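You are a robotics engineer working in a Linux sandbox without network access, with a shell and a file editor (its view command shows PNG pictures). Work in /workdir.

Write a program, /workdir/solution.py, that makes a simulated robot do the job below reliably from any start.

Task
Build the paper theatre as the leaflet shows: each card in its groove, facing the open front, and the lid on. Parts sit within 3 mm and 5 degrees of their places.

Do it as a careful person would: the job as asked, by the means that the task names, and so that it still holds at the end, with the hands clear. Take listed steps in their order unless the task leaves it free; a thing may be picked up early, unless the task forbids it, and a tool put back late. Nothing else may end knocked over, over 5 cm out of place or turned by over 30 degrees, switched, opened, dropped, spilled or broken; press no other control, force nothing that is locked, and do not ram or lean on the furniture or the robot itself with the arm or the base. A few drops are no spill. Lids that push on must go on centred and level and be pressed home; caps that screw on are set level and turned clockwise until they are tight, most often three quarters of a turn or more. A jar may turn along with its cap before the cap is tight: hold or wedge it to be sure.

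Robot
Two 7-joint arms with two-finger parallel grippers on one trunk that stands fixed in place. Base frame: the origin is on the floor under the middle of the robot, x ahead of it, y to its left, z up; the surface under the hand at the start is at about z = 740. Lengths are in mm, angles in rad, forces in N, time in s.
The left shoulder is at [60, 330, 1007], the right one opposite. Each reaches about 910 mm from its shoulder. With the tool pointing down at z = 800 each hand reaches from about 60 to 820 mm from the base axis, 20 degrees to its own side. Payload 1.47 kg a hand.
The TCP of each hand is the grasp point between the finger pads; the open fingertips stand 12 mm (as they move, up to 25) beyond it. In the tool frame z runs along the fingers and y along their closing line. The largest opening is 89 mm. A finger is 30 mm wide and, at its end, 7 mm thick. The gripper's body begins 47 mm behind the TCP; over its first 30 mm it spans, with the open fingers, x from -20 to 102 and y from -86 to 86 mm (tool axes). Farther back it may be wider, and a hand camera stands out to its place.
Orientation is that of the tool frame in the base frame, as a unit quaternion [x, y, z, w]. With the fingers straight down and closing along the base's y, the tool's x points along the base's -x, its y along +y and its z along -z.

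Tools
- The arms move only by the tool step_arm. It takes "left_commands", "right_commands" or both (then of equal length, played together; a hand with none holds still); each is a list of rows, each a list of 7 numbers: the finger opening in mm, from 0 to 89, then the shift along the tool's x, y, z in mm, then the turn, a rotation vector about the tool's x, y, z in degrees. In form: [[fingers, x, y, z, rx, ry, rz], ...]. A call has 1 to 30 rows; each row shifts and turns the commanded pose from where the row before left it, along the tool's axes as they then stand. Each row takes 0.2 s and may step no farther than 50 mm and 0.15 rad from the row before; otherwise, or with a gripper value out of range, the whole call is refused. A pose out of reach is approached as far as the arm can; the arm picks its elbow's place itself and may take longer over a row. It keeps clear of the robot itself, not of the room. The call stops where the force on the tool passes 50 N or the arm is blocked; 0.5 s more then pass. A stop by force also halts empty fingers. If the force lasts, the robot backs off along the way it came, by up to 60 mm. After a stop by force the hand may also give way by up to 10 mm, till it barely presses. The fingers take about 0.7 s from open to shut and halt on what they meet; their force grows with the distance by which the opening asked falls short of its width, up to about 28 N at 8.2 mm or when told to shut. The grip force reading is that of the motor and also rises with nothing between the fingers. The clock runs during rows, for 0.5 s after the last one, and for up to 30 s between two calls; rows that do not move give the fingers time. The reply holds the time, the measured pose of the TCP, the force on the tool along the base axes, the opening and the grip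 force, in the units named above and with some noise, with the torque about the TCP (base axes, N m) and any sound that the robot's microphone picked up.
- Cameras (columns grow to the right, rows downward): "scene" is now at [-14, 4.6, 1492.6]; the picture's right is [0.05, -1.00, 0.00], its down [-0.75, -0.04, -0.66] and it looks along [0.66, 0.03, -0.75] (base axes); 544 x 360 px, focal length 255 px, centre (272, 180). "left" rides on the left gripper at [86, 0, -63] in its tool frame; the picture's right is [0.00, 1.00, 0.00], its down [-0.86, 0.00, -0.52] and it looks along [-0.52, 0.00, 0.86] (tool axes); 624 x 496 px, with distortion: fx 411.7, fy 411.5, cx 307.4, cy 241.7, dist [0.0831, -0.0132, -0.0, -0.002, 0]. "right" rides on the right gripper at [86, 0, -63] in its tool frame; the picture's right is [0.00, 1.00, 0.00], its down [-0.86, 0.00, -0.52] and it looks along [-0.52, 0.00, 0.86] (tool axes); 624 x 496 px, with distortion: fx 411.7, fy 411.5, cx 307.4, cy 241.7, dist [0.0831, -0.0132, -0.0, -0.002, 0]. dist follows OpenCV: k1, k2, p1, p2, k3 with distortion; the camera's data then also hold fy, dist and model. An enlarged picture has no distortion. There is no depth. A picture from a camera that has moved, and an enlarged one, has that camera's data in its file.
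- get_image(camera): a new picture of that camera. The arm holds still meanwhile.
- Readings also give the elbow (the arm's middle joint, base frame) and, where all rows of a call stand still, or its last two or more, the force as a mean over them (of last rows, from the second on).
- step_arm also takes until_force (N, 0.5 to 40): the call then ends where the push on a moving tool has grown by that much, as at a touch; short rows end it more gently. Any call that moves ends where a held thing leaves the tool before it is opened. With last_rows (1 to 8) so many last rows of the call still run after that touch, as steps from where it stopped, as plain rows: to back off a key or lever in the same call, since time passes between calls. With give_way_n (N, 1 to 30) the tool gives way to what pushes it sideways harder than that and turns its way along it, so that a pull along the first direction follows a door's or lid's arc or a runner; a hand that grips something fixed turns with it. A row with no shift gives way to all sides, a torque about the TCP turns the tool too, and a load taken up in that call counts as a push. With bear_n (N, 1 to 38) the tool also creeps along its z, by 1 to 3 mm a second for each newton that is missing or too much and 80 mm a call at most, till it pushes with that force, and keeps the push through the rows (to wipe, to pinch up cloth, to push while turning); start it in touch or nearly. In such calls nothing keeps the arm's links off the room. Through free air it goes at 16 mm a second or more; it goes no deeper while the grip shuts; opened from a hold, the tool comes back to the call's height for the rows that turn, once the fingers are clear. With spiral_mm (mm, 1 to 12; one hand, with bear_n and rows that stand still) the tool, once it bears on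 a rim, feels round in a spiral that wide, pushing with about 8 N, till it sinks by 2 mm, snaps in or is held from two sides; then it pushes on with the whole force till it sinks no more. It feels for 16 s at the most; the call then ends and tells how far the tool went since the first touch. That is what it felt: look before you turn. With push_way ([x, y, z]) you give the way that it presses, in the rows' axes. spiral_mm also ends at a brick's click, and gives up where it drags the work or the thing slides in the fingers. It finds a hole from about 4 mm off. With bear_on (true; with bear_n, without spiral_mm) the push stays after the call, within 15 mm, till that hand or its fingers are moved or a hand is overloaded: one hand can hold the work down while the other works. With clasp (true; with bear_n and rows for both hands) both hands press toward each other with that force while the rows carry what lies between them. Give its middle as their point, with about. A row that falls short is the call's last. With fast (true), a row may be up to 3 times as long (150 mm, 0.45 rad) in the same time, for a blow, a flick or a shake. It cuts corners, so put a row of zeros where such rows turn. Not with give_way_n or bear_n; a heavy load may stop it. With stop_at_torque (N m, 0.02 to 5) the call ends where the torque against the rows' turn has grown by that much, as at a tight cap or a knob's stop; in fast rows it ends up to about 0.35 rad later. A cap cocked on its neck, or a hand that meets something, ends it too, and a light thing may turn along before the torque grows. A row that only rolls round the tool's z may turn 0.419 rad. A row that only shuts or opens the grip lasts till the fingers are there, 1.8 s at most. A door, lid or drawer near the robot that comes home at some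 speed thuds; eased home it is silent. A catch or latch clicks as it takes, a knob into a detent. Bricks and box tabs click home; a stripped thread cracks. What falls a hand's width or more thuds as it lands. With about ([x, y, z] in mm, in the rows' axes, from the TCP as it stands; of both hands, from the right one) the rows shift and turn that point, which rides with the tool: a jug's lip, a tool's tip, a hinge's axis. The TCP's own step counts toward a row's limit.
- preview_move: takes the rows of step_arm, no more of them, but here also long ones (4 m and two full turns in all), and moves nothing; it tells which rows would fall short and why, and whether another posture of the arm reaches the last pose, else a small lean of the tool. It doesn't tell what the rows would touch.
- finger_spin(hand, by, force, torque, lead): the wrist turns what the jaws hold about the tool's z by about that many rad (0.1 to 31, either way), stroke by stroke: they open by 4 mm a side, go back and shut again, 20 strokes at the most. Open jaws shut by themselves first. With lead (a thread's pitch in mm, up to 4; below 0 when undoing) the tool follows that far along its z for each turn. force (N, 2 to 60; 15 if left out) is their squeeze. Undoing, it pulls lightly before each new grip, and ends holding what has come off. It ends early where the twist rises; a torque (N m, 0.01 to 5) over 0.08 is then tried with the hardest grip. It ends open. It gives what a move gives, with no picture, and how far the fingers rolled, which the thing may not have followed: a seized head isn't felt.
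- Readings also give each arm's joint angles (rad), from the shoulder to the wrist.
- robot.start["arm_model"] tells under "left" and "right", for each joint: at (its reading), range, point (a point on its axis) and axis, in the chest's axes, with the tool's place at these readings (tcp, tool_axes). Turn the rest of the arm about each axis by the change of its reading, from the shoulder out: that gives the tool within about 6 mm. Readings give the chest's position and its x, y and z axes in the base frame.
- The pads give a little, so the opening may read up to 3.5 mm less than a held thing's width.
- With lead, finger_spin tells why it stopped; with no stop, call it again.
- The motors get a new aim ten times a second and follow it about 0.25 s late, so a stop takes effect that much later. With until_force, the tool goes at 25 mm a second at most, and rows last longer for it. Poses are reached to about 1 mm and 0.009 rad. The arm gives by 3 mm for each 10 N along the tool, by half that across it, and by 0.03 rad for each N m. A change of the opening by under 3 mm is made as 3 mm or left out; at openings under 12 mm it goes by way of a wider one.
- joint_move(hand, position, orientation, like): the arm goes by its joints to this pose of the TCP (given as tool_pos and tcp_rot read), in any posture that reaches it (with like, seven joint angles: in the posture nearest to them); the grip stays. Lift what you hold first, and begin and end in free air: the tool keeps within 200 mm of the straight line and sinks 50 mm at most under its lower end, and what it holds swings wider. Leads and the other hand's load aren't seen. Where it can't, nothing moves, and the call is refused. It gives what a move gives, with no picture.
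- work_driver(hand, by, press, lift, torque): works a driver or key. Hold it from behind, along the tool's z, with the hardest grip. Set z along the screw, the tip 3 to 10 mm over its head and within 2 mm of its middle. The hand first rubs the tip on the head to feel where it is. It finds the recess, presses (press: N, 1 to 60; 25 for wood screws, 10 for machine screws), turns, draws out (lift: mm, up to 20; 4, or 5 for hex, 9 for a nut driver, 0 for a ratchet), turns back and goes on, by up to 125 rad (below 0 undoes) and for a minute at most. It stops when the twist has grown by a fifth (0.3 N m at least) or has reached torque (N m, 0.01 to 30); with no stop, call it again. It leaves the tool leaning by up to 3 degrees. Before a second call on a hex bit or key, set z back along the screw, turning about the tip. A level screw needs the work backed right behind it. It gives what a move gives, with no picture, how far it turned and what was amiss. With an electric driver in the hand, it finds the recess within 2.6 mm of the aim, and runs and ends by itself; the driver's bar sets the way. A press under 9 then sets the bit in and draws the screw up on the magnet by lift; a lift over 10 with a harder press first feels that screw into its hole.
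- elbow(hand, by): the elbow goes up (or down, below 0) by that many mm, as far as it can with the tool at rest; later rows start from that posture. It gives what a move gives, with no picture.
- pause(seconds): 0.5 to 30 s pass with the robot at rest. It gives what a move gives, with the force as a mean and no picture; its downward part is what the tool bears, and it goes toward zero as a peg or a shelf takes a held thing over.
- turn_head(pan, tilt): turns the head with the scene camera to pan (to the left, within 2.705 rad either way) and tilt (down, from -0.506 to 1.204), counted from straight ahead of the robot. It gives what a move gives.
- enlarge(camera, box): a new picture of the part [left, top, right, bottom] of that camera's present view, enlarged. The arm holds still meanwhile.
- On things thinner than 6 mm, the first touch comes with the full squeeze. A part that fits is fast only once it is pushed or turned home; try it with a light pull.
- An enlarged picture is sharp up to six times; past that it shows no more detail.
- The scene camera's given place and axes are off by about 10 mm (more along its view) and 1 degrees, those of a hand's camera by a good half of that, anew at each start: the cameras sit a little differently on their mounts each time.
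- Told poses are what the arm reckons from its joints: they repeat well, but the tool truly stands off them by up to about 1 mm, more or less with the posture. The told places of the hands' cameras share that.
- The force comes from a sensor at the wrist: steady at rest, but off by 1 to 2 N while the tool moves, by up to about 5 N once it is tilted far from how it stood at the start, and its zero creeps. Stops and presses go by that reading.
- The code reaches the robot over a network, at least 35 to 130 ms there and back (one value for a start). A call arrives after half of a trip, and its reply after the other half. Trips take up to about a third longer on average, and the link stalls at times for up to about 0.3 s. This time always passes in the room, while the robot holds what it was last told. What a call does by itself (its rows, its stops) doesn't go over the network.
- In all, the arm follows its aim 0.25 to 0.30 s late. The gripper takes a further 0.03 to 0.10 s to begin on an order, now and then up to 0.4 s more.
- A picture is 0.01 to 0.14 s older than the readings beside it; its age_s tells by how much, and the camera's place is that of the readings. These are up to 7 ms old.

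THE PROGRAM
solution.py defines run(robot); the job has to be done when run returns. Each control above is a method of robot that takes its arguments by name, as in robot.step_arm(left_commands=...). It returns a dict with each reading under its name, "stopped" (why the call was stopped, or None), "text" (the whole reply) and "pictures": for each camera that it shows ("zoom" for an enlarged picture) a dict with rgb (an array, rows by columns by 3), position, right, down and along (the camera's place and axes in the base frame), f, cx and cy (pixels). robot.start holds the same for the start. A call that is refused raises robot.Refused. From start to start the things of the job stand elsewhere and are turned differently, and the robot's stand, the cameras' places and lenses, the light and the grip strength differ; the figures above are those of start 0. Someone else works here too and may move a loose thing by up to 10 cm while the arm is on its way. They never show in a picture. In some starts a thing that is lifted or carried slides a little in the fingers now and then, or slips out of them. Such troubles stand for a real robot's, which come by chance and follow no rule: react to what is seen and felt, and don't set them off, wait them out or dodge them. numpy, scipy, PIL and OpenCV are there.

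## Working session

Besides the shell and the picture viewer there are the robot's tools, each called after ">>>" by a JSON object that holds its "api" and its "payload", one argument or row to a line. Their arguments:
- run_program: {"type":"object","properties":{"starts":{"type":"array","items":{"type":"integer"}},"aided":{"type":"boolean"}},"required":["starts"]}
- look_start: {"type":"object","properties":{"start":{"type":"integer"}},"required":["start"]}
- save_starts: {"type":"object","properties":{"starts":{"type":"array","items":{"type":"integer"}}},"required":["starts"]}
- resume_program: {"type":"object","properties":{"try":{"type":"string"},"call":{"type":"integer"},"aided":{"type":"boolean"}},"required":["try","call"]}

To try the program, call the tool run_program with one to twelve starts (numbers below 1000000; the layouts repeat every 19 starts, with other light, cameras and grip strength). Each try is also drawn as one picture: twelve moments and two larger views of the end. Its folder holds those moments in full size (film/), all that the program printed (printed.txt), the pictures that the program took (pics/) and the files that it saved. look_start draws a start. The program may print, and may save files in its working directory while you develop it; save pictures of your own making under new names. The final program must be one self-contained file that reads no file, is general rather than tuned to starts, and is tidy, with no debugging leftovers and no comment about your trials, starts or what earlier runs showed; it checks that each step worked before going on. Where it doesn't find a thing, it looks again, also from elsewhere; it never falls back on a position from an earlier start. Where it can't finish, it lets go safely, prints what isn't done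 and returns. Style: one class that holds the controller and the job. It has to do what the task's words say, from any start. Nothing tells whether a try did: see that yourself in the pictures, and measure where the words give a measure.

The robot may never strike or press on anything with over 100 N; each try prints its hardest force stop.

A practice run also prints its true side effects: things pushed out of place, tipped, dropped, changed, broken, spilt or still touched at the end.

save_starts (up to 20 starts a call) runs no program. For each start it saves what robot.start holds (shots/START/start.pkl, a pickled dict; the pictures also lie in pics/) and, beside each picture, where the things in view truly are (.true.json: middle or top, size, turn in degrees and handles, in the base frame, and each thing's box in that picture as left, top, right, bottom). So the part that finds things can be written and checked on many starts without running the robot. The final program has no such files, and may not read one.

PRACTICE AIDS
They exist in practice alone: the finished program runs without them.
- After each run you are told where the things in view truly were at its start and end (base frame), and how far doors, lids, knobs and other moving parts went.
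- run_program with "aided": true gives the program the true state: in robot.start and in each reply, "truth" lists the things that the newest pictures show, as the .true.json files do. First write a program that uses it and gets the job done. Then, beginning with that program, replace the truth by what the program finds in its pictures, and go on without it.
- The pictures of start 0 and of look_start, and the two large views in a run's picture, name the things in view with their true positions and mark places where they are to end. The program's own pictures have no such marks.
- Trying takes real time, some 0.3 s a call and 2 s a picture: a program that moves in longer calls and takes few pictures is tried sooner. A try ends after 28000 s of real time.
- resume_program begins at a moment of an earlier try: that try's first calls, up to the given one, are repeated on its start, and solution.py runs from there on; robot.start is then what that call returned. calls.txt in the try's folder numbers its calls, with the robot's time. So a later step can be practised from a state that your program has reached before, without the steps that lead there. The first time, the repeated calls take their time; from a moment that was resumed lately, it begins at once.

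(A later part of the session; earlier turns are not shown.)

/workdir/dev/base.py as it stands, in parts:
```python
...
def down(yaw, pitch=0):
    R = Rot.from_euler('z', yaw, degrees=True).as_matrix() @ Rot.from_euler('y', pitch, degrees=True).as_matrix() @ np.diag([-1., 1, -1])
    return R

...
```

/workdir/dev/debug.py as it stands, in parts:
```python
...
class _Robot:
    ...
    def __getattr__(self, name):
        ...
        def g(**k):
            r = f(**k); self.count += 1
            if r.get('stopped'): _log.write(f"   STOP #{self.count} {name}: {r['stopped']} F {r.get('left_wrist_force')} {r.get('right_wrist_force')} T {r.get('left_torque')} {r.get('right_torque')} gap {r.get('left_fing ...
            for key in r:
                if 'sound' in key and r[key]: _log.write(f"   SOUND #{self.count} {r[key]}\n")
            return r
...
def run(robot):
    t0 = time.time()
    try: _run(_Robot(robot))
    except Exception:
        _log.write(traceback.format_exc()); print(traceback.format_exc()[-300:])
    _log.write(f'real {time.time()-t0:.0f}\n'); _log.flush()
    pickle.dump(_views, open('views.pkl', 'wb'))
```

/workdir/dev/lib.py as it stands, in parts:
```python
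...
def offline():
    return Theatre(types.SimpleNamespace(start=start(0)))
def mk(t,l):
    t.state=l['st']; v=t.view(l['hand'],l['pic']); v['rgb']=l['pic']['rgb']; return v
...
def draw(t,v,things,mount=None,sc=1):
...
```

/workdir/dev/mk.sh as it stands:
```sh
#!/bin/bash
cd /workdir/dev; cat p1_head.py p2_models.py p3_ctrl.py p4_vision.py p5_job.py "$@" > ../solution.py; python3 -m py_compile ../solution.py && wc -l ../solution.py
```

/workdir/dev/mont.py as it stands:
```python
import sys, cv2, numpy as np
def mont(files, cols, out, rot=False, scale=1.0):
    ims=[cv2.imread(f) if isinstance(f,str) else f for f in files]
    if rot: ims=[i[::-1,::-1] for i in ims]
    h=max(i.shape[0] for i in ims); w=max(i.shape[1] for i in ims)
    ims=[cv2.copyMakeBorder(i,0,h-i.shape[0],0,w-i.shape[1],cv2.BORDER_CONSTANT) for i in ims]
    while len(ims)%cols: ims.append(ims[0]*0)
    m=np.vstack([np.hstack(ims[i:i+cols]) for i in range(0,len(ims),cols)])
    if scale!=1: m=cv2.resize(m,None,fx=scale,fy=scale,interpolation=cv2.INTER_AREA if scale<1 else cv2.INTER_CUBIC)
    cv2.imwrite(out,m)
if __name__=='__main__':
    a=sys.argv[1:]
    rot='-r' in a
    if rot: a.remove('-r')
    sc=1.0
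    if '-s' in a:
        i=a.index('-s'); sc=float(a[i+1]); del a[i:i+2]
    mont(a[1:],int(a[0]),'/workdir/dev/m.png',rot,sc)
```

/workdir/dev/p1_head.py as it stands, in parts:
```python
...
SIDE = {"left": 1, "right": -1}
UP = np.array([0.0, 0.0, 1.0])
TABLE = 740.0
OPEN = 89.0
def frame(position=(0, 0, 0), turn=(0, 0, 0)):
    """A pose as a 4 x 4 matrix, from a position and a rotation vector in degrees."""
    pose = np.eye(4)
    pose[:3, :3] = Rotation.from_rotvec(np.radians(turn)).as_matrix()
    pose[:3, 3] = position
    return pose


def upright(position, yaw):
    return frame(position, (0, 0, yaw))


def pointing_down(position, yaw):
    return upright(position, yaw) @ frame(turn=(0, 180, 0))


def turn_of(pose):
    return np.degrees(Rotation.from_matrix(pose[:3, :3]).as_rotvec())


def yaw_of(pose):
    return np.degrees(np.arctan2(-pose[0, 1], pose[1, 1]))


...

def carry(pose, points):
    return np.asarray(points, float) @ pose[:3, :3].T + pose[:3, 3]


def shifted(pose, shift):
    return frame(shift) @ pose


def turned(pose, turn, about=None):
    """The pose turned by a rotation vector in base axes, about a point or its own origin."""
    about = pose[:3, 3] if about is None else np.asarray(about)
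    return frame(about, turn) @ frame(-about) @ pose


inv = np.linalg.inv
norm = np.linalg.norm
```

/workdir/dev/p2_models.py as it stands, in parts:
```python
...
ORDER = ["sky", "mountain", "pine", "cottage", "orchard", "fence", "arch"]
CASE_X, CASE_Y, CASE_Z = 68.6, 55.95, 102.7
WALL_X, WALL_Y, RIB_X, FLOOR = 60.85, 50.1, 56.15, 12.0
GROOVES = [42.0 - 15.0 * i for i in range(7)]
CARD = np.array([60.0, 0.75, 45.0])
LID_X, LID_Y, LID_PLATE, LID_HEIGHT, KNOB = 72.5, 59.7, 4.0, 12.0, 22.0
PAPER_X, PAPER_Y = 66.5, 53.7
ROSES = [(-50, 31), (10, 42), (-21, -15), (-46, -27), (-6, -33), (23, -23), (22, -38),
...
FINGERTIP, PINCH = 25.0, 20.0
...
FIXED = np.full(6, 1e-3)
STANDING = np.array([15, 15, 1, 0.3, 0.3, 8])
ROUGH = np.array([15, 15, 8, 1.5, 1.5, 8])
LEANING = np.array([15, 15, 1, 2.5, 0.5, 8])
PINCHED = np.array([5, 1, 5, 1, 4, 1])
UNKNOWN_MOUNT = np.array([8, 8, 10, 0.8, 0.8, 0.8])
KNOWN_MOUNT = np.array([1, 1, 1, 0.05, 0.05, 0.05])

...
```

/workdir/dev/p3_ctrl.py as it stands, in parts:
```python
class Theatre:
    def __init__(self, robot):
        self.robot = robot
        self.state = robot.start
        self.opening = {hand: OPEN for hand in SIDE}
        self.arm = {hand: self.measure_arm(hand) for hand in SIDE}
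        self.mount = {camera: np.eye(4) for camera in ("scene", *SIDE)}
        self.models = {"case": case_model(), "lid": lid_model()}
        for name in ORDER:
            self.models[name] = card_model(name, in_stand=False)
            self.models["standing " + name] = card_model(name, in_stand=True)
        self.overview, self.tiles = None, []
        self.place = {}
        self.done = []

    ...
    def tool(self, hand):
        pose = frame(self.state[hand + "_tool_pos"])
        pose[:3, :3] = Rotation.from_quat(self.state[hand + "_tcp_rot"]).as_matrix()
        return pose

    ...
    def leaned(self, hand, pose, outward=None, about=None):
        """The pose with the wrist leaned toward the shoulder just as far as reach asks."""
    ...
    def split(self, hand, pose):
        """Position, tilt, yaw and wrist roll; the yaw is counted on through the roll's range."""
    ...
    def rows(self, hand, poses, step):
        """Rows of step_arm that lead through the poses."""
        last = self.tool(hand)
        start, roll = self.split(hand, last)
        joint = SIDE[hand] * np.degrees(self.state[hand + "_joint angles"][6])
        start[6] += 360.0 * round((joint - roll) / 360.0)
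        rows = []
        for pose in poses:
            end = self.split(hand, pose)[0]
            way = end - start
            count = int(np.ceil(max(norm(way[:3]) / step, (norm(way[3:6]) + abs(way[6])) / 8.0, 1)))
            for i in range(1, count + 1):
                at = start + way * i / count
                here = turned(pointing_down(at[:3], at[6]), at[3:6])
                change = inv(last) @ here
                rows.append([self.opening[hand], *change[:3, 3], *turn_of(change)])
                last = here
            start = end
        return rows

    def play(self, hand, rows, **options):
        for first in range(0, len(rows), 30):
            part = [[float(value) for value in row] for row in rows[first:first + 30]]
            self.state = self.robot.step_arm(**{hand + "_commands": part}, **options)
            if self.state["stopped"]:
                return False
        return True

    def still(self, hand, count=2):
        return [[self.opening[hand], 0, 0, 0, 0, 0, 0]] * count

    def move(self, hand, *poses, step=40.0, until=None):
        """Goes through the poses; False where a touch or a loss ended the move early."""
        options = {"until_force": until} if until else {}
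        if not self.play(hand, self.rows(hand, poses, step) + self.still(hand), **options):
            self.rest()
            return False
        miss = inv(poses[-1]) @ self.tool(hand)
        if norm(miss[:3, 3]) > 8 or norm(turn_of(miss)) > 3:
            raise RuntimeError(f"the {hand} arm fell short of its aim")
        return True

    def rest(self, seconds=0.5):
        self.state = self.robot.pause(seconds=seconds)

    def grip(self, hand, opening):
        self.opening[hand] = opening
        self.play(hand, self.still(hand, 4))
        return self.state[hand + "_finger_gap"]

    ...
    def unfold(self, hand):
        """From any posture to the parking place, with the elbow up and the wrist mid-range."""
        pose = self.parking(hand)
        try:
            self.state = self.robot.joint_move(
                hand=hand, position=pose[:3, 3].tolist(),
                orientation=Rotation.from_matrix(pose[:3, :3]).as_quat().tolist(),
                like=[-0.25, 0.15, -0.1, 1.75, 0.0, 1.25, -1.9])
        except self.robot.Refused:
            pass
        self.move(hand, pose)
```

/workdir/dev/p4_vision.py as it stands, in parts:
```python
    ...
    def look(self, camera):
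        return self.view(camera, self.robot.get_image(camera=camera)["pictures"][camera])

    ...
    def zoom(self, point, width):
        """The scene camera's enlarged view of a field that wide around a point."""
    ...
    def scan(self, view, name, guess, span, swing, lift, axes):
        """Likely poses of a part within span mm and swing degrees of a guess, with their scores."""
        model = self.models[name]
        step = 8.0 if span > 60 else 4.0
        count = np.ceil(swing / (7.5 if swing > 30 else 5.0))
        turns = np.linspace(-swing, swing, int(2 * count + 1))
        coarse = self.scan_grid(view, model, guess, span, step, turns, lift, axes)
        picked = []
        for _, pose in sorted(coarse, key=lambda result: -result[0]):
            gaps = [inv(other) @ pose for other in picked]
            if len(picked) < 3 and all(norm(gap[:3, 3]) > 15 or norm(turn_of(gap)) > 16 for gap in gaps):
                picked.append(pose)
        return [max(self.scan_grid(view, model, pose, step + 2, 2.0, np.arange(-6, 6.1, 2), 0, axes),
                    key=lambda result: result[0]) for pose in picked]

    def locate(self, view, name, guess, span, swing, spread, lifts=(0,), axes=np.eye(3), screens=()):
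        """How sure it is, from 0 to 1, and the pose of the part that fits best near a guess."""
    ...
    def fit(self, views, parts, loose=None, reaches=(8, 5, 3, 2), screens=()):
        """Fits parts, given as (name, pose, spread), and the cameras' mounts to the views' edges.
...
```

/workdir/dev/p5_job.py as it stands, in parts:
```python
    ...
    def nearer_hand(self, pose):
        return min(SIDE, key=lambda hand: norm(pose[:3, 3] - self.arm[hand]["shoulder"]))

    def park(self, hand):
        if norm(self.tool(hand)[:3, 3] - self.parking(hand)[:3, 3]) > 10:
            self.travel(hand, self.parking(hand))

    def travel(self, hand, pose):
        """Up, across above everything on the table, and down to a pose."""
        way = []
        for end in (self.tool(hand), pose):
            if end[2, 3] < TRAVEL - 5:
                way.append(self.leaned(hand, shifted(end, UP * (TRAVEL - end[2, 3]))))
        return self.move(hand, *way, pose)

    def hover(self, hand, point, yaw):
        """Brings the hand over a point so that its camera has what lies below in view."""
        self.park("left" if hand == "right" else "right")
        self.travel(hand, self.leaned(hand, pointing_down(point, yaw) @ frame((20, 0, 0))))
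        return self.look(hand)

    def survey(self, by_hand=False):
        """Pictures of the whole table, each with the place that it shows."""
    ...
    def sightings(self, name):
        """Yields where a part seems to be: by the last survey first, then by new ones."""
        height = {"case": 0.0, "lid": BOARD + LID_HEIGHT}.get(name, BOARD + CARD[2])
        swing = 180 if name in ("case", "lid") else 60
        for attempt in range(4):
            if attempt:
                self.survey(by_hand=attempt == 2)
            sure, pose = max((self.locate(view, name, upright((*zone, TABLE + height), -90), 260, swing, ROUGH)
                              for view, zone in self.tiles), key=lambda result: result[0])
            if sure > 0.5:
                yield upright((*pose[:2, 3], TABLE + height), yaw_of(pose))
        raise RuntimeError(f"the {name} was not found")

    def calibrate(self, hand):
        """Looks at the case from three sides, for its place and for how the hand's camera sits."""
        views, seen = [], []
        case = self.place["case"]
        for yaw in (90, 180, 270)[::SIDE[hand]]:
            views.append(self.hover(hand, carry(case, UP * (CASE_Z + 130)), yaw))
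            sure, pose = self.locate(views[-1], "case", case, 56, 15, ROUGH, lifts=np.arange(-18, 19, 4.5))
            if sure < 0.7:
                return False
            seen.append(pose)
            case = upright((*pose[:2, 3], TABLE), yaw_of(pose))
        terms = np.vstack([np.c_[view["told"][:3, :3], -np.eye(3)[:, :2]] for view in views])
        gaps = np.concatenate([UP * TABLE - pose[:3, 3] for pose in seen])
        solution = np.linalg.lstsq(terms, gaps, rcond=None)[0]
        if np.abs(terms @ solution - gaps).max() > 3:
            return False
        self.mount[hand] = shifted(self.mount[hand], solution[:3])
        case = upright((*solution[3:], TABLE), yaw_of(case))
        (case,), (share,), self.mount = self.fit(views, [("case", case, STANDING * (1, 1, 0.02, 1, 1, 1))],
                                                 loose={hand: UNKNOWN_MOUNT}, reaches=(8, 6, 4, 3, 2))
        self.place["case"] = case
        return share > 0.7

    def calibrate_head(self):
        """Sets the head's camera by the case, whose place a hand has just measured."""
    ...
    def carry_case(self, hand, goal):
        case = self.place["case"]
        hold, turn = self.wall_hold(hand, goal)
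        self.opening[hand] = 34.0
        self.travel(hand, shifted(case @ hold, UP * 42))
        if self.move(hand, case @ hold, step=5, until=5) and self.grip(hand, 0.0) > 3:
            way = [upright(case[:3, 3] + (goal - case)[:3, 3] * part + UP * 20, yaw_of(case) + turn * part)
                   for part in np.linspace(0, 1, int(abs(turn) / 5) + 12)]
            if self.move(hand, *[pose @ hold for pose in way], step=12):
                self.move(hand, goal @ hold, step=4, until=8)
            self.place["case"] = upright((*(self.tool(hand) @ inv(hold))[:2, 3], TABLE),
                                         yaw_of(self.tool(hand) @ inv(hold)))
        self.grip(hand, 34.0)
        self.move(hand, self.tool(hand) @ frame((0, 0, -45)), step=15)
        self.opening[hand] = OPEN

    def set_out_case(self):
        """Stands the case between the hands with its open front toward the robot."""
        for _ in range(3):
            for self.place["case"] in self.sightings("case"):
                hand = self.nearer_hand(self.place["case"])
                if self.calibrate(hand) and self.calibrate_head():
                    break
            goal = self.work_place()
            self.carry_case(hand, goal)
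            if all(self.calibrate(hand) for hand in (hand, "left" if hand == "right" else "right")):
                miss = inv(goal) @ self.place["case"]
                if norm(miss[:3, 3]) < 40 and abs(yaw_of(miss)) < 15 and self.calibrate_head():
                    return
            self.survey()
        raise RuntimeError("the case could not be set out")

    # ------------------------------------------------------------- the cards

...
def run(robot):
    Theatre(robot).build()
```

View /workdir/dev/m.png

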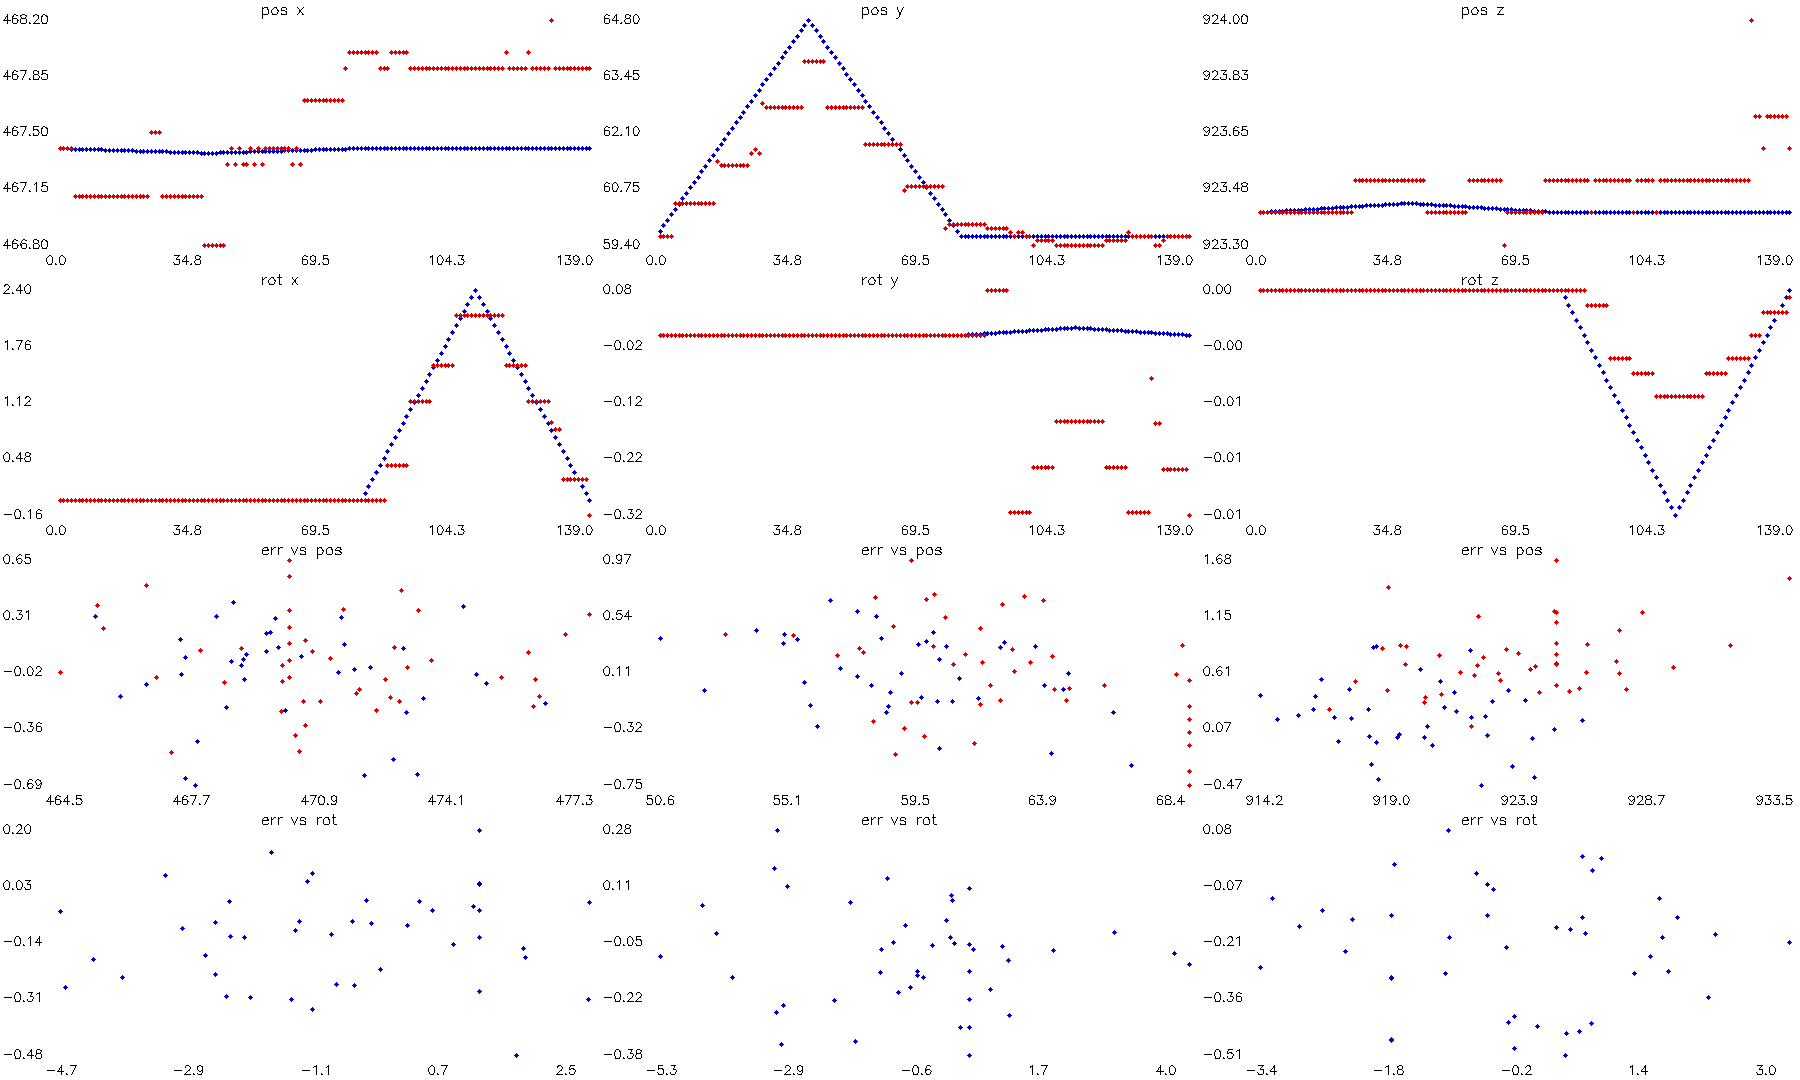

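```bash
cd /workdir/dev; cat >> lib.py <<'E'
exec(open('/workdir/dev/p5_job.py').read().split('def run(')[0].join(['class Theatre(Theatre):\n','']))
import glob
class Run:
    def __init__(s,name):
        s.dir=sorted(glob.glob(f'/workdir/runs/{name}*'))[-1]; s.log=pickle.load(open(s.dir+'/views.pkl','rb')); s.t=offline()
    def __call__(s,i):
        l=s.log[i]; l=dict(l,pic=dict(l['pic'],rgb=cv2.imdecode(l['pic']['rgb'],1)))
        s.t.mount=dict(l['mount']); s.t.place=dict(l['place']); return mk(s.t,l)
def fm(a): return '<' + ' '.join(f'{v:.2f}' for v in np.r_[a[:3, 3], turn_of(a)]) + '>'
E
cat > t6.py <<'E'
from lib import *
R=Run('009'); t=R.t; ims=[]
for i,n,h,g in [(42,'sky','right',42),(52,'mountain','left',27),(58,'mountain','left',27)]:
    if n=='mountain' and len(t.models['case']['boxes'])<7: t.models["case"]["boxes"].append(np.array([-CARD, CARD]) + (0, 42, FLOOR + CARD[2]))
    vs=[R(i),R(i+1)]; C=t.place['case']; K=C@frame((0,g,151.7))
    for name,views in (('scene',vs[:1]),('hand',vs[1:]),('both',vs)):
        (c,k),sh,m=t.fit(views,[('case',C,STANDING),(n,K,PINCHED)],loose={'scene':np.array([1,1,1,.5,.5,.5])} if name=='both' else None,reaches=(6,4,3,2,2))
        print(i,name,np.round(sh,2),fm(inv(c)@k),fm(c),fm(inv(t.tool(h))@k))
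    if i<58: ims+=[draw(t,v,[('case',c),(n,k)],m,1.6) for v in vs]
print({k:fm(v) for k,v in t.mount.items()})
mont(ims,2,'m.png')
E
python3 t6.py
```

```text
42 scene [0.84 1.  ] <-0.07 41.78 151.33 0.26 -0.09 0.14> <449.85 59.87 739.82 -0.08 0.03 -89.85> <-0.00 0.69 50.81 0.21 179.97 0.08>
42 hand [0.9  0.64] <-0.31 42.61 151.31 0.40 -1.16 0.81> <450.01 59.73 739.86 -0.04 -0.03 -89.86> <0.13 1.52 50.75 1.23 178.87 -0.23>
42 both [0.87 0.77] <-0.08 41.96 151.14 0.21 -0.02 0.24> <449.97 59.73 739.86 -0.07 -0.00 -89.86> <-0.10 0.92 50.93 -0.34 -179.98 -0.11>
52 scene [0.87 1.  ] <0.22 27.78 150.41 0.09 -0.06 0.95> <451.02 62.00 740.23 -0.06 0.01 -89.85> <-3.42 -0.43 49.16 179.96 0.57 0.24>
52 hand [0.95 0.85] <1.08 28.89 154.11 -0.04 0.85 1.20> <450.01 60.84 740.31 0.03 -0.11 -91.34> <-0.71 -0.08 45.33 179.96 2.50 1.63>
52 both [0.9  0.92] <0.46 28.69 149.25 0.02 0.40 1.27> <449.90 60.91 740.36 0.03 0.02 -91.33> <-1.22 -0.01 50.19 179.94 2.39 1.06>
58 scene [0.87 1.  ] <0.34 27.32 150.07 0.06 0.01 1.07> <450.65 61.80 740.00 -0.08 0.09 -89.92> <-3.11 -0.51 49.97 179.96 0.23 0.29>
58 hand [0.94 0.95] <1.21 28.13 153.56 -0.05 0.75 1.15> <449.64 60.95 740.10 -0.01 0.01 -91.35> <-0.70 0.01 46.35 179.93 2.36 1.44>
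58 both [0.9  0.93] <0.65 27.93 149.30 -0.01 0.44 1.26> <449.55 61.02 740.12 -0.00 0.12 -91.35> <-1.16 0.11 50.62 179.91 2.19 1.06>
{'scene': '<-3.82 -7.26 1.13 0.52 -0.85 -0.35>', 'left': '<2.33 5.96 -9.05 -0.39 -0.69 0.99>', 'right': '<-3.05 -3.70 -1.77 -0.14 -0.12 -0.11>'}
```

View /workdir/dev/m.png

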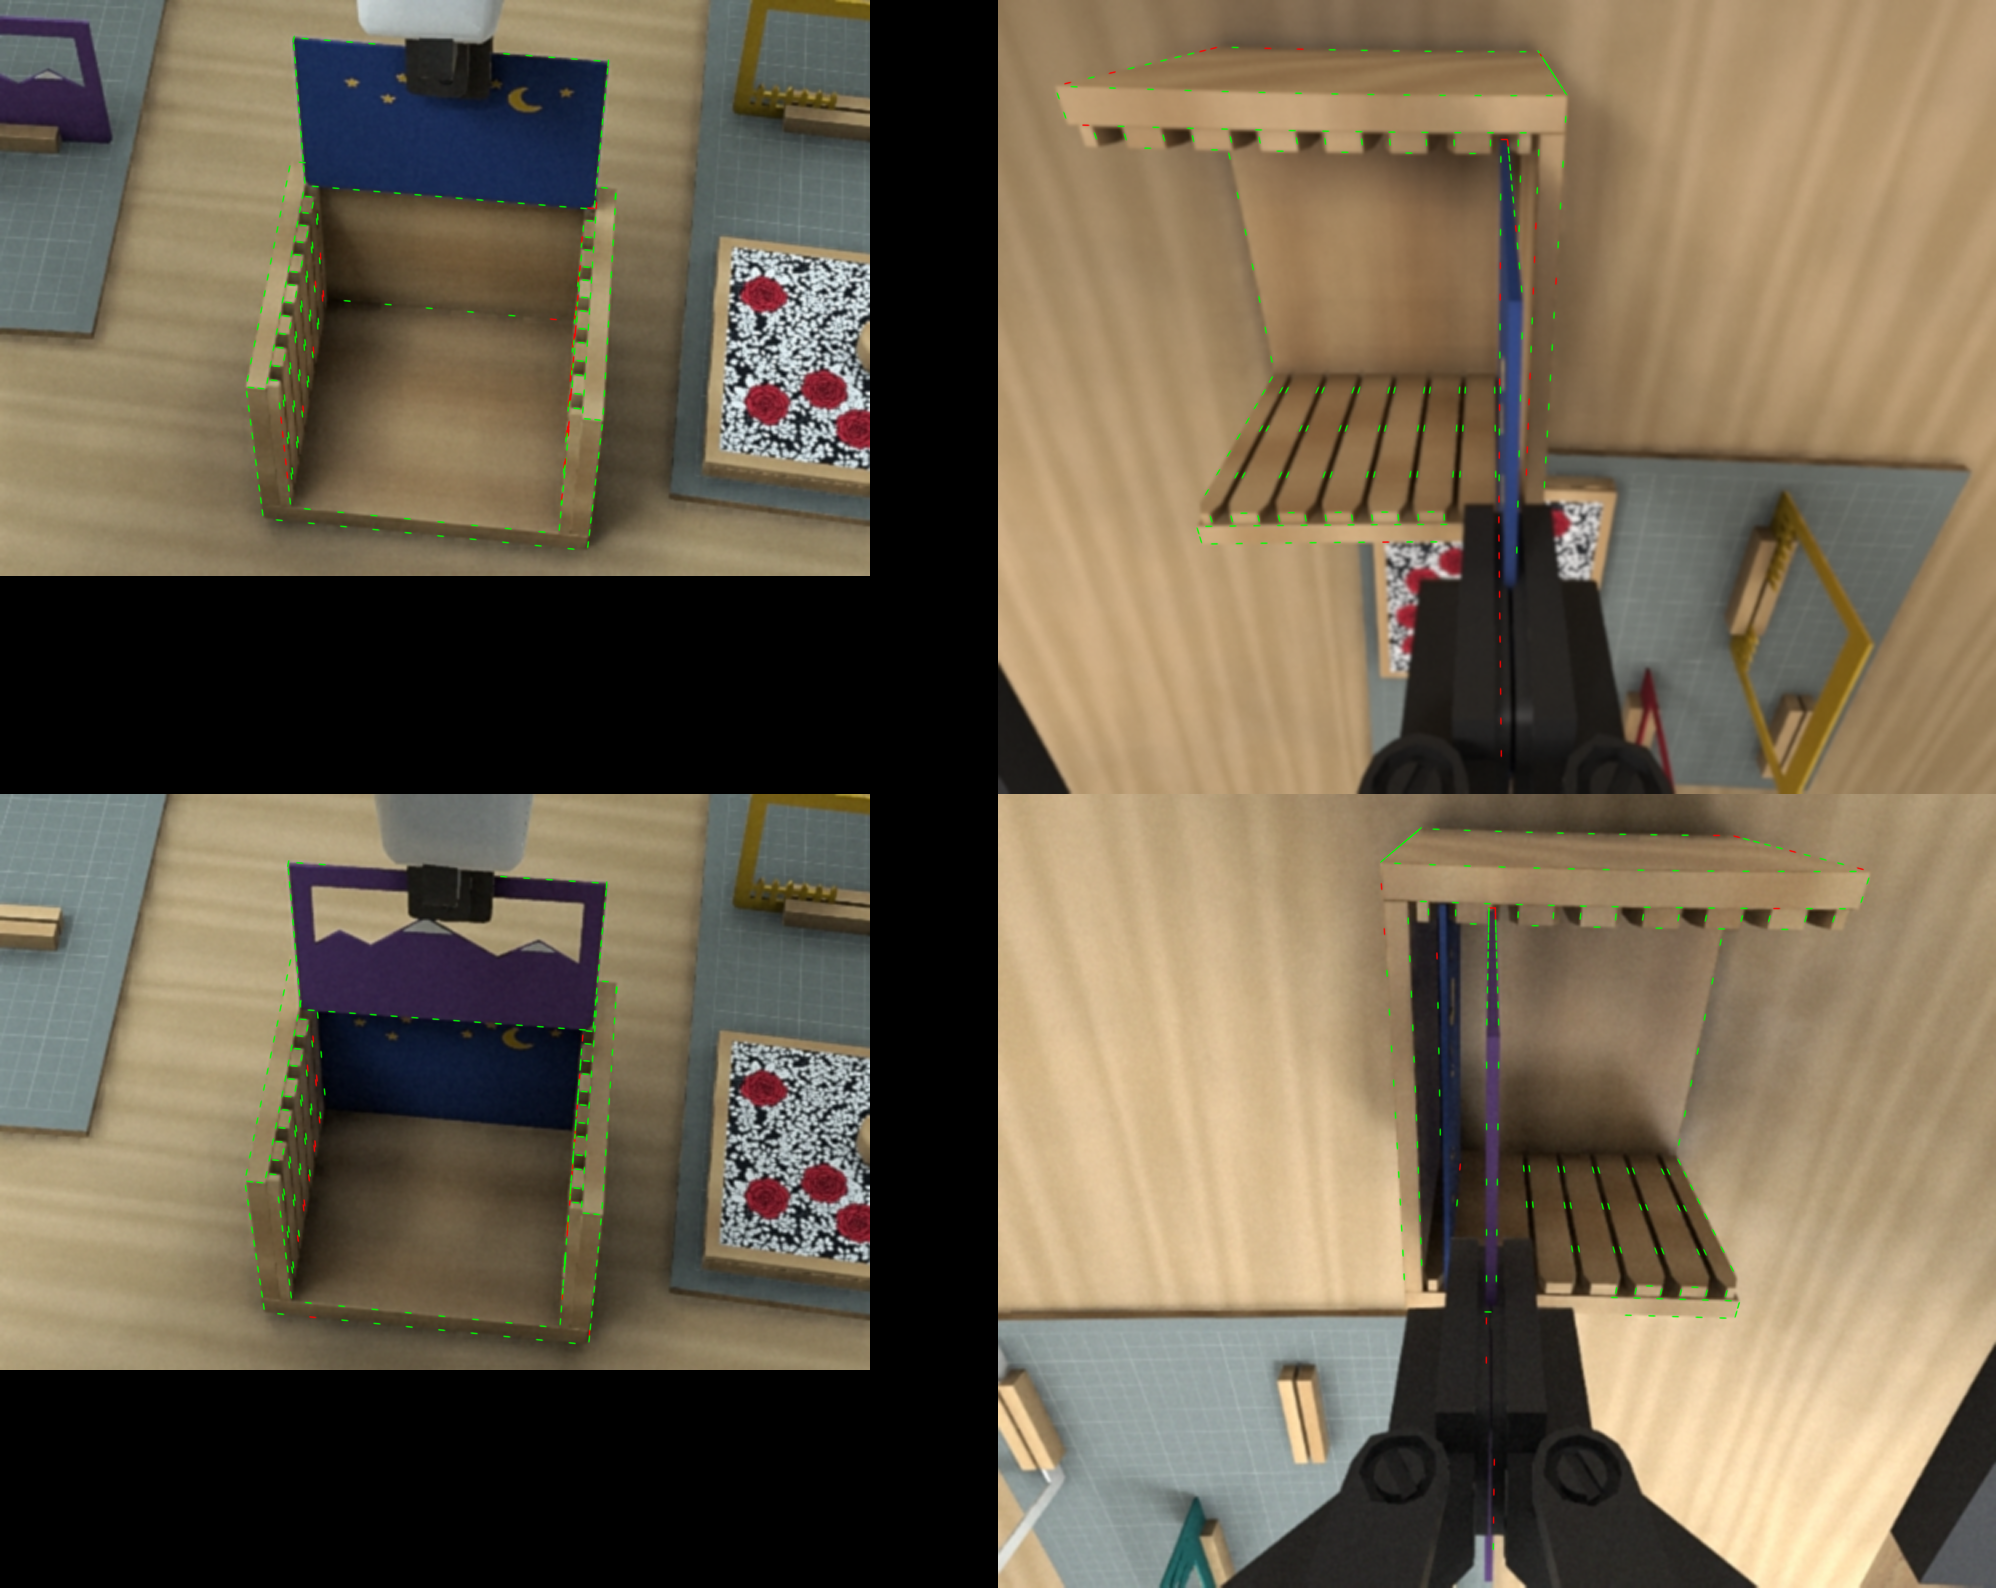

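```bash
cd /workdir/dev; python3 - <<'E'
s=open('p2_models.py').read()
s=s.replace('''LID_X, LID_Y, LID_PLATE, LID_HEIGHT, KNOB = 72.5, 59.7, 4.0, 12.0, 22.0''','''LID_X, LID_Y, LID_PLATE, LID_HEIGHT, KNOB = 72.5, 59.7, 4.0, 12.0, 22.0
LID_PLAY = 0.8''')
s=s.replace('''STANDING = np.array([15, 15, 1, 0.3, 0.3, 8])''','''STANDING = np.array([15, 15, 0.4, 0.2, 0.2, 8])''')
s=s.replace('''KNOWN_MOUNT = np.array([1, 1, 1, 0.05, 0.05, 0.05])''','''KNOWN_MOUNT = np.array([3, 3, 3, 0.3, 0.3, 0.3])''')
s=s.replace('''UNKNOWN_MOUNT =''','''BY_KNOB = np.array([4, 4, 5, 4, 4, 5])
UNKNOWN_MOUNT =''',1)
open('p2_models.py','w').write(s)

s=open('p1_head.py').read()
s=s.replace('''def carry(''','''def levelled(pose, height=TABLE):
    return upright((*pose[:2, 3], height), yaw_of(pose))


def apart(first, second):
    """Distance in mm and angle in degrees between two poses."""
    gap = np.linalg.inv(first) @ second
    return np.array([np.linalg.norm(gap[:3, 3]), np.linalg.norm(turn_of(gap))])


def carry(''')
open('p1_head.py','w').write(s)

s=open('p3_ctrl.py').read()
s=s.replace('''        self.opening = {hand: OPEN for hand in SIDE}
''','''        self.opening = {hand: OPEN for hand in SIDE}
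        self.aim = {hand: self.tool(hand) for hand in SIDE}
''')
s=s.replace('''        last = self.tool(hand)
        start, roll''','''        last = self.aim[hand]
        start, roll''')
a=s.index('    def move('); b=s.index('    def rest(')
s=s[:a]+'''    def track(self, hand, aim):
        """Notes the commanded pose, which lies within the arm's resolution of the measured one."""
        tool = self.tool(hand)
        self.aim[hand] = shifted(turned(tool, np.clip(turn_of(aim @ inv(tool)), -0.33, 0.33)),
                                 np.clip(aim[:3, 3] - tool[:3, 3], -0.65, 0.65))

    def move(self, hand, *poses, step=40.0, until=None):
        """Goes through the poses; False where a touch or a loss ended the move early."""
        options = {"until_force": until} if until else {}
        arrived = self.play(hand, self.rows(hand, poses, step) + self.still(hand), **options)
        if not arrived:
            self.rest()
        self.track(hand, poses[-1])
        if arrived and (apart(poses[-1], self.tool(hand)) > (8, 3)).any():
            raise RuntimeError(f"the {hand} arm fell short of its aim")
        return arrived

'''+s[b:]
s=s.replace('''        self.move(hand, pose)
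''','''        self.track(hand, pose)
        self.move(hand, pose)
''')
open('p3_ctrl.py','w').write(s)

s=open('p4_vision.py').read()
s=s.replace('''            gaps = [inv(other) @ pose for other in picked]
            if len(picked) < 3 and all(norm(gap[:3, 3]) > 15 or norm(turn_of(gap)) > 16 for gap in gaps):''','''            if len(picked) < 3 and all((apart(other, pose) > (15, 16)).any() for other in picked):''')
open('p4_vision.py','w').write(s)

s=open('p5_job.py').read()
s=s.replace('''    def hover(self, hand, point, yaw):''','''    def hover(self, hand, point, yaw, aside=0.0):''')
s=s.replace('''frame((20, 0, 0))))''','''frame((20, aside, 0))))''')
s=s.replace('''yield upright((*pose[:2, 3], TABLE + height), yaw_of(pose))''','''yield levelled(pose, TABLE + height)''')
s=s.replace('''from three sides''','''from four sides''')
s=s.replace('''        for yaw in (90, 180, 270)[::SIDE[hand]]:
            views.append(self.hover(hand, carry(case, UP * (CASE_Z + 130)), yaw))''','''        for yaw, aside in ((90, 40), (150, -40), (210, 40), (270, -40))[::SIDE[hand]]:
            views.append(self.hover(hand, carry(case, UP * (CASE_Z + 135)), yaw, aside))''')
s=s.replace('''case = upright((*pose[:2, 3], TABLE), yaw_of(pose))''','''case = levelled(pose)''')
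s=s.replace('''STANDING * (1, 1, 0.02, 1, 1, 1)''','''STANDING * (1, 1, 0.05, 1, 1, 1)''')
s=s.replace('''            self.place["case"] = upright((*(self.tool(hand) @ inv(hold))[:2, 3], TABLE),
                                         yaw_of(self.tool(hand) @ inv(hold)))''','''            self.place["case"] = levelled(self.tool(hand) @ inv(hold))''')
s=s.replace('''                miss = inv(goal) @ self.place["case"]
                if norm(miss[:3, 3]) < 40 and abs(yaw_of(miss)) < 15 and self.calibrate_head():''','''                if (apart(goal, self.place["case"]) < (40, 15)).all() and self.calibrate_head():''')
a=s.index('    # ------------------------------------------------------------- the cards')
s=s[:a]+'''    # ------------------------------------------------------ taking and aiming

    def find(self, name, offset, spread):
        """The hand for a part and the part's pose, as that hand sees it from an offset."""
        for pose in self.sightings(name):
            for _ in range(3):
                hand = self.nearer_hand(pose)
                self.opening[hand] = OPEN
                yaw = 180 if name == "lid" else yaw_of(pose) + (180 if hand == "left" else 0)
                view = self.hover(hand, carry(pose, offset), yaw)
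                sure, seen = self.locate(view, name, pose, 48, 25, spread)
                if sure < 0.6:
                    break
                if (apart(pose, seen) < (15, 12)).all():
                    return hand, seen
                pose = levelled(seen, pose[2, 3])

    def holds(self, hand):
        return self.opening[hand] == 0 and self.state[hand + "_finger_gap"] > 0.5

    def sight(self, hand, name, held):
        """Measures the case and the part held over it, with the head and the hand at once.

        Gives the part's pose in the hand, or None where the two were not both made out.
        """
        case, part = levelled(self.place["case"]), self.tool(hand) @ held
        views = [self.zoom(carry(case, UP * 95), 380), self.look(hand)]
        if name == "lid":
            spread = BY_KNOB
            _, part = self.locate(views[1], name, part, 8, 15, spread, lifts=(-10, -5, 0), axes=part[:3, :3])
        else:
            spread = PINCHED
            _, part = self.locate(views[0], name, part, 24, 25, spread, axes=part[:3, [2, 0, 1]])
        sure, case = self.locate(views[0], "case", case, 12, 5, STANDING, screens=[(name, part)])
        if sure < 0.55:
            wide = self.zoom(carry(case, UP * 50), 640)
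            sure, case = self.locate(wide, "case", case, 136, 60, STANDING, screens=[(name, part)])
            if sure > 0.5:
                self.place["case"] = levelled(case)
            return None
        (case, part), shares, _ = self.fit(views, [("case", levelled(case), STANDING), (name, part, spread)],
                                           loose={"scene": KNOWN_MOUNT}, reaches=(8, 6, 4, 3, 2, 2))
        self.note("sight", name, shares, inv(case) @ part, inv(self.tool(hand)) @ part, case)
        if min(shares) < 0.6:
            return None
        self.place["case"] = case
        return inv(self.tool(hand)) @ part

    def line_up(self, hand, name, held, goal):
        """Steers the held part to a pose in the case's frame; gives its pose in the hand."""
        clearance = 22.0
        for attempt in range(8):
            aim = self.place["case"] @ shifted(goal, UP * clearance)
            if apart(aim, self.tool(hand) @ held)[0] > 50:
                self.travel(hand, aim @ inv(held))
            else:
                self.move(hand, aim @ inv(held), step=8)
            if not self.holds(hand):
                raise RuntimeError(f"the {name} slipped out of the fingers")
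            seen = self.sight(hand, name, held)
            if seen is None:
                clearance = 24.0 + 3 * attempt
                continue
            held = seen
            if (apart(self.place["case"] @ goal, self.tool(hand) @ held) < (2.5, 1.5)).all():
                return held
            clearance = 0.0
        raise RuntimeError(f"the {name} could not be lined up with the case")

    def lead(self, hand, held, poses, step, until):
        """Leads the held part through poses in the case's frame, up to a touch."""
        return self.move(hand, *[self.place["case"] @ pose @ inv(held) for pose in poses], step=step, until=until)

    # ------------------------------------------------------------- the cards

    def take_card(self, name):
        """Draws a card from its stand; gives the hand and the card's pose in it."""
        hand, card = self.find("standing " + name, (0, -50, 125), LEANING)
        hold = pointing_down((0, 0, CARD[2] - PINCH + FINGERTIP), 180 if hand == "left" else 0)
        grasp = self.leaned(hand, card @ hold, card[:3, 1], carry(card, (0, 0, -CARD[2])))
        self.opening[hand] = 30.0 + 2.5 * apart(card @ hold, grasp)[1]
        self.move(hand, self.leaned(hand, grasp @ frame((0, 0, -35))))
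        if not self.move(hand, grasp, step=5, until=4) or not 0.6 < self.grip(hand, 0.0) < 4:
            raise RuntimeError(f"the {name} card was missed")
        self.move(hand, self.leaned(hand, grasp @ frame((0, 0, -25))), step=5)
        return hand, inv(hold)

    def insert_card(self, hand, name, held):
        """Dips one corner into the groove, draws it to the wall, and levels the card going down."""
        groove = GROOVES[ORDER.index(name)]

        def dipped(gap, height, tilt=4.0):
            corner = (WALL_X - gap + min(height, 0) * np.tan(np.radians(tilt)), groove, CASE_Z + height)
            return frame(corner, (0, tilt, 0)) @ frame((-CARD[0], 0, CARD[2]))

        for attempt in range(5):
            held = self.line_up(hand, name, held, dipped(2.6, 5))
            level = frame((0, groove, CASE_Z + CARD[2] - 16))
            tips = carry(level @ inv(held), [(-15, 0, FINGERTIP), (15, 0, FINGERTIP)])[:, 2].min() - CASE_Z
            push = 0.3 + 0.4 * attempt
            if (self.lead(hand, held, [dipped(2.6, 5), dipped(2.6, -4)], 1.5, 3.5)
                    and self.lead(hand, held, [dipped(-push, -4), dipped(-push, -12)], 1.5, 7)
                    and self.lead(hand, held, [level, shifted(level, UP * (2.5 - tips))], 4, 9)):
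                self.grip(hand, 20.0)
                return
            self.note("blocked", name, inv(self.place["case"]) @ self.tool(hand) @ held)
            depth = CASE_Z + CARD[2] - (inv(self.place["case"]) @ self.tool(hand) @ held)[2, 3]
            self.move(hand, shifted(self.aim[hand], UP * (depth + 25)), step=5)
        raise RuntimeError(f"the {name} card would not go into its groove")

    def seat(self, name):
        return frame((0, GROOVES[ORDER.index(name)], FLOOR + CARD[2]))

    def card_is_seated(self, name):
        view = self.zoom(carry(self.place["case"], UP * 60), 350)
        case = levelled(self.place["case"])
        (case, card), shares, _ = self.fit([view], [("case", case, STANDING),
                                                    (name, case @ self.seat(name), PINCHED)])
        self.note("seated", name, shares, inv(case) @ card)
        return min(shares) > 0.5 and (apart(case @ self.seat(name), card) < (2.5, 2)).all()

    def install_card(self, name):
        hand, held = self.take_card(name)
        self.insert_card(hand, name, held)
        self.park(hand)
        if not self.card_is_seated(name):
            raise RuntimeError(f"the {name} card is not seated")
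        self.models["case"]["boxes"].append(carry(self.seat(name), [-CARD, CARD]))

    # --------------------------------------------------------------- the lid

    def take_lid(self):
        hand, lid = self.find("lid", UP * 170, STANDING)
        case = self.place["case"]
        outline = np.stack(np.mgrid[-45:116:20, -90:91:20, :1], -1).reshape(-1, 3)

        def cost(hold):
            beside = np.abs(carry(inv(case) @ lid @ hold, outline))[:, :2] - (CASE_X, CASE_Y)
            rolls = [abs(self.split(hand, at @ hold)[1]) for at in (lid, case)]
            return max(rolls) + 20 * max(10 - beside.max(1).min(), 0)

        hold = min((pointing_down(UP * (FINGERTIP + 2), yaw) for yaw in range(0, 360, 15)), key=cost)
        self.opening[hand] = 50.0
        self.travel(hand, lid @ shifted(hold, UP * 35))
        if not self.move(hand, lid @ hold, step=5, until=5) or not 15 < self.grip(hand, 0.0) < 28:
            raise RuntimeError("the lid was missed")
        self.move(hand, lid @ shifted(hold, UP * 20), step=5)
        return hand, inv(hold)

    def put_lid_on(self, hand, held):
        """Hooks a back corner of the lid over the case's, draws it snug, levels and presses it."""
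        def dipped(gap, height, tilt=3.0):
            corner = frame((CASE_X + gap, CASE_Y + gap, CASE_Z + height), (-tilt, tilt, 0))
            return corner @ frame((-CASE_X - LID_PLAY, -CASE_Y - LID_PLAY, LID_HEIGHT))

        home = frame(UP * (CASE_Z + LID_PLATE))
        for attempt in range(5):
            held = self.line_up(hand, "lid", held, dipped(3, 5))
            pull = 0.2 + 0.3 * attempt
            if (self.lead(hand, held, [dipped(3, 5), dipped(3, -3.5)], 1.5, 4)
                    and self.lead(hand, held, [dipped(-pull, -3.5), dipped(-pull, -3.5, 1.5), dipped(-pull, -3.5, 0)], 1, 8)):
                self.lead(hand, held, [shifted(home, UP * 3), shifted(home, UP * -7)], 1, 15)
                self.note("lid down", inv(self.place["case"]) @ self.tool(hand) @ held)
                self.grip(hand, 50.0)
                return
            self.note("blocked lid", inv(self.place["case"]) @ self.tool(hand) @ held)
            self.move(hand, shifted(self.aim[hand], UP * 25), step=5)
        raise RuntimeError("the lid would not go on")

    def install_lid(self):
        hand, held = self.take_lid()
        self.put_lid_on(hand, held)
        self.opening[hand] = OPEN
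        view = self.hover(hand, carry(self.place["case"], UP * (CASE_Z + 150)), 180)
        sure, lid = self.locate(view, "lid", self.place["case"] @ frame(UP * (CASE_Z + LID_PLATE)), 12, 5, ROUGH)
        self.note("lid on", sure, inv(self.place["case"]) @ lid)
        self.park(hand)

    def build(self):
        for hand in SIDE:
            self.unfold(hand)
        self.state = self.robot.turn_head(pan=0.1, tilt=0.85)
        self.overview = self.look("scene")
        self.survey()
        self.set_out_case()
        self.survey()
        for name in ORDER:
            self.install_card(name)
        self.install_lid()


def run(robot):
    Theatre(robot).build()
'''
open('p5_job.py','w').write(s)
s=open('debug.py').read()
s=s.replace("{r['stopped']} F","{r['stopped'][:75]} F")
open('debug.py','w').write(s)
E
./mk.sh debug.py
cat > lg.sh <<'E'
#!/bin/bash
# compact log view
grep -v -E "locate view[0-9]+:scene (standing|lid)" $(ls -d /workdir/runs/$1*|tail -1)/log.txt | grep -v -E "${2:-XXXX}" | cut -c1-${3:-190}
E
chmod +x lg.sh
```

```text
950 ../solution.py
```

>>> {"api": "run_program", "payload": {
  "starts": [3]
}}

```text
start 3: the program ran to its end; ended at 146 s after 68 calls; force stops 0; side effects: none; picture: runs/012_start3/film.png
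truly, at the start (base frame, mm): theatre case middle [615.0, 78.0, 791.0], turned -67.0 degrees; sky card middle [676.0, -262.0, 791.0], turned -92.0 degrees; mountain card middle [579.0, 294.0, 791.0], turned -88.0 degrees; pine card middle [654.0, 437.0, 791.0], turned -88.0 degrees; cottage card middle [581.0, -263.0, 791.0], turned -92.0 degrees; orchard card middle [499.0, 431.0, 791.0], turned -88.0 degrees; fence card middle [631.0, -125.0, 791.0], turned -92.0 degrees; arch card middle [737.0, 300.0, 791.0], turned -88.0 degrees; theatre lid middle [487.0, -129.0, 763.0], turned -92.0 degrees; paper theatre parts board middle [565.0, -188.0, 749.0], turned -92.0 degrees; paper theatre parts board middle [618.0, 366.0, 749.0], turned -88.0 degrees
truly, at the end (base frame, mm): theatre case middle [450.0, 61.0, 791.0], turned -90.0 degrees; sky card middle [492.0, 60.0, 797.0], turned -90.0 degrees; mountain card middle [579.0, 294.0, 791.0], turned -88.0 degrees; pine card middle [654.0, 437.0, 791.0], turned -88.0 degrees; cottage card middle [581.0, -263.0, 791.0], turned -92.0 degrees; orchard card middle [499.0, 431.0, 791.0], turned -88.0 degrees; fence card middle [632.0, -125.0, 791.0], turned -92.0 degrees; arch card middle [737.0, 300.0, 791.0], turned -88.0 degrees; theatre lid middle [487.0, -129.0, 763.0], turned -92.0 degrees; paper theatre parts board middle [618.0, 366.0, 749.0], turned -88.0 degrees; paper theatre parts board middle [565.0, -188.0, 749.0], turned -92.0 degrees
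un
    Theatre(robot).build()
    ~~~~~~~~~~~~~~~~~~~~^^
  File "solution.py", line 895, in build
    self.install_card(name)
    ~~~~~~~~~~~~~~~~~^^^^^^
  File "solution.py", line 834, in install_card
    raise RuntimeError(f"the {name} card is not seated")
RuntimeError: the sky card is not seated
```

```bash
cd /workdir/dev; ./lg.sh 012 "locate view.*scene|grip"
```

```text
19.7 #11 locate view4:left case -> [0.96 <615.59 75.15 728.38 -0.42 -0.13 -66.83>]
23.9 #13 locate view5:left case -> [0.97 <617.96 76.43 728.66 -0.03 -0.49 -66.81>]
27.8 #15 locate view6:left case -> [0.97 <618.15 79.05 728.45 0.34 -0.30 -66.79>]
31.8 #17 locate view7:left case -> [0.99 <616.40 80.07 728.49 0.34 0.08 -66.81>]
31.8 #17 calibrate left -> True
38.6 #19 calibrate_head -> True
38.6 #20 work_place -> <450.00 60.00 740.00 0.00 0.00 -90.00>
38.6 #20 wall_hold left -> [<0.00 53.02 94.70 0.00 180.00 -0.00> -23.33]
67.8 #30 locate view10:left case -> [1.00 <450.85 60.71 739.78 0.06 0.02 -90.26>]
71.8 #32 locate view11:left case -> [0.95 <450.70 60.80 739.98 0.06 0.10 -90.25>]
75.7 #34 locate view12:left case -> [0.97 <450.59 61.02 739.95 0.04 0.11 -90.30>]
79.4 #36 locate view13:left case -> [0.97 <450.96 60.63 739.70 -0.07 -0.00 -90.28>]
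79.4 #36 calibrate left -> True
90.6 #39 locate view14:right case -> [0.94 <454.67 57.21 740.02 0.18 -0.02 -90.10>]
94.5 #41 locate view15:right case -> [0.93 <450.01 55.85 740.03 0.33 -0.15 -90.15>]
98.5 #43 locate view16:right case -> [0.95 <446.26 59.12 740.07 -0.15 -0.26 -90.06>]
102.5 #45 locate view17:right case -> [0.98 <447.31 63.93 740.28 -0.25 0.04 -90.09>]
102.5 #45 calibrate right -> True
109.6 #47 calibrate_head -> True
114.8 #52 locate view22:right standing sky -> [0.93 <676.70 -262.85 790.58 1.32 -1.32 -92.49>]
127.2 #59 sight sky [0.91 0.78] <1.71 42.37 179.18 0.11 4.15 0.16> <-0.24 1.36 50.19 -0.10 -179.94 0.16> <450.97 60.63 739.94 -0.04 -0.02 -90.18>
129.4 #62 sight sky [0.92 0.74] <0.78 41.63 156.74 0.07 4.29 0.31> <-0.26 1.49 50.68 -0.30 -179.83 0.20> <450.92 60.38 739.75 -0.01 -0.09 -90.21>
146.0 #68 seated sky [0.91 1.00] <3.76 42.18 57.00 -0.02 0.05 -0.01>
Traceback (most recent call last):
  File "solution.py", line 946, in run
    try: _run(_Robot(robot))
         ~~~~^^^^^^^^^^^^^^^
  File "solution.py", line 900, in run
    Theatre(robot).build()
    ~~~~~~~~~~~~~~~~~~~~^^
  File "solution.py", line 895, in build
    self.install_card(name)
    ~~~~~~~~~~~~~~~~~^^^^^^
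  File "solution.py", line 834, in install_card
    raise RuntimeError(f"the {name} card is not seated")
RuntimeError: the sky card is not seated
real 132
```

```bash
cd /workdir/dev; python3 - <<'E'
s=open('p2_models.py').read()
s=s.replace('''BY_KNOB =''','''SLOTTED = np.array([0.05, 0.2, 5, 0.1, 1, 0.1])
BY_KNOB =''',1)
open('p2_models.py','w').write(s)
s=open('p5_job.py').read()
s=s.replace('''(name, case @ self.seat(name), PINCHED)''','''(name, case @ self.seat(name), SLOTTED)''')
s=s.replace('''        case = levelled(self.place["case"])
        (case, card), shares''','''        _, case = self.locate(view, "case", levelled(self.place["case"]), 12, 5, STANDING)
        (case, card), shares''')
open('p5_job.py','w').write(s)
s=open('debug.py').read()
s=s.replace("print(traceback.format_exc()[-300:])","print(traceback.format_exc().splitlines()[-1])")
open('debug.py','w').write(s)
E
./mk.sh debug.py
```

```text
951 ../solution.py
```

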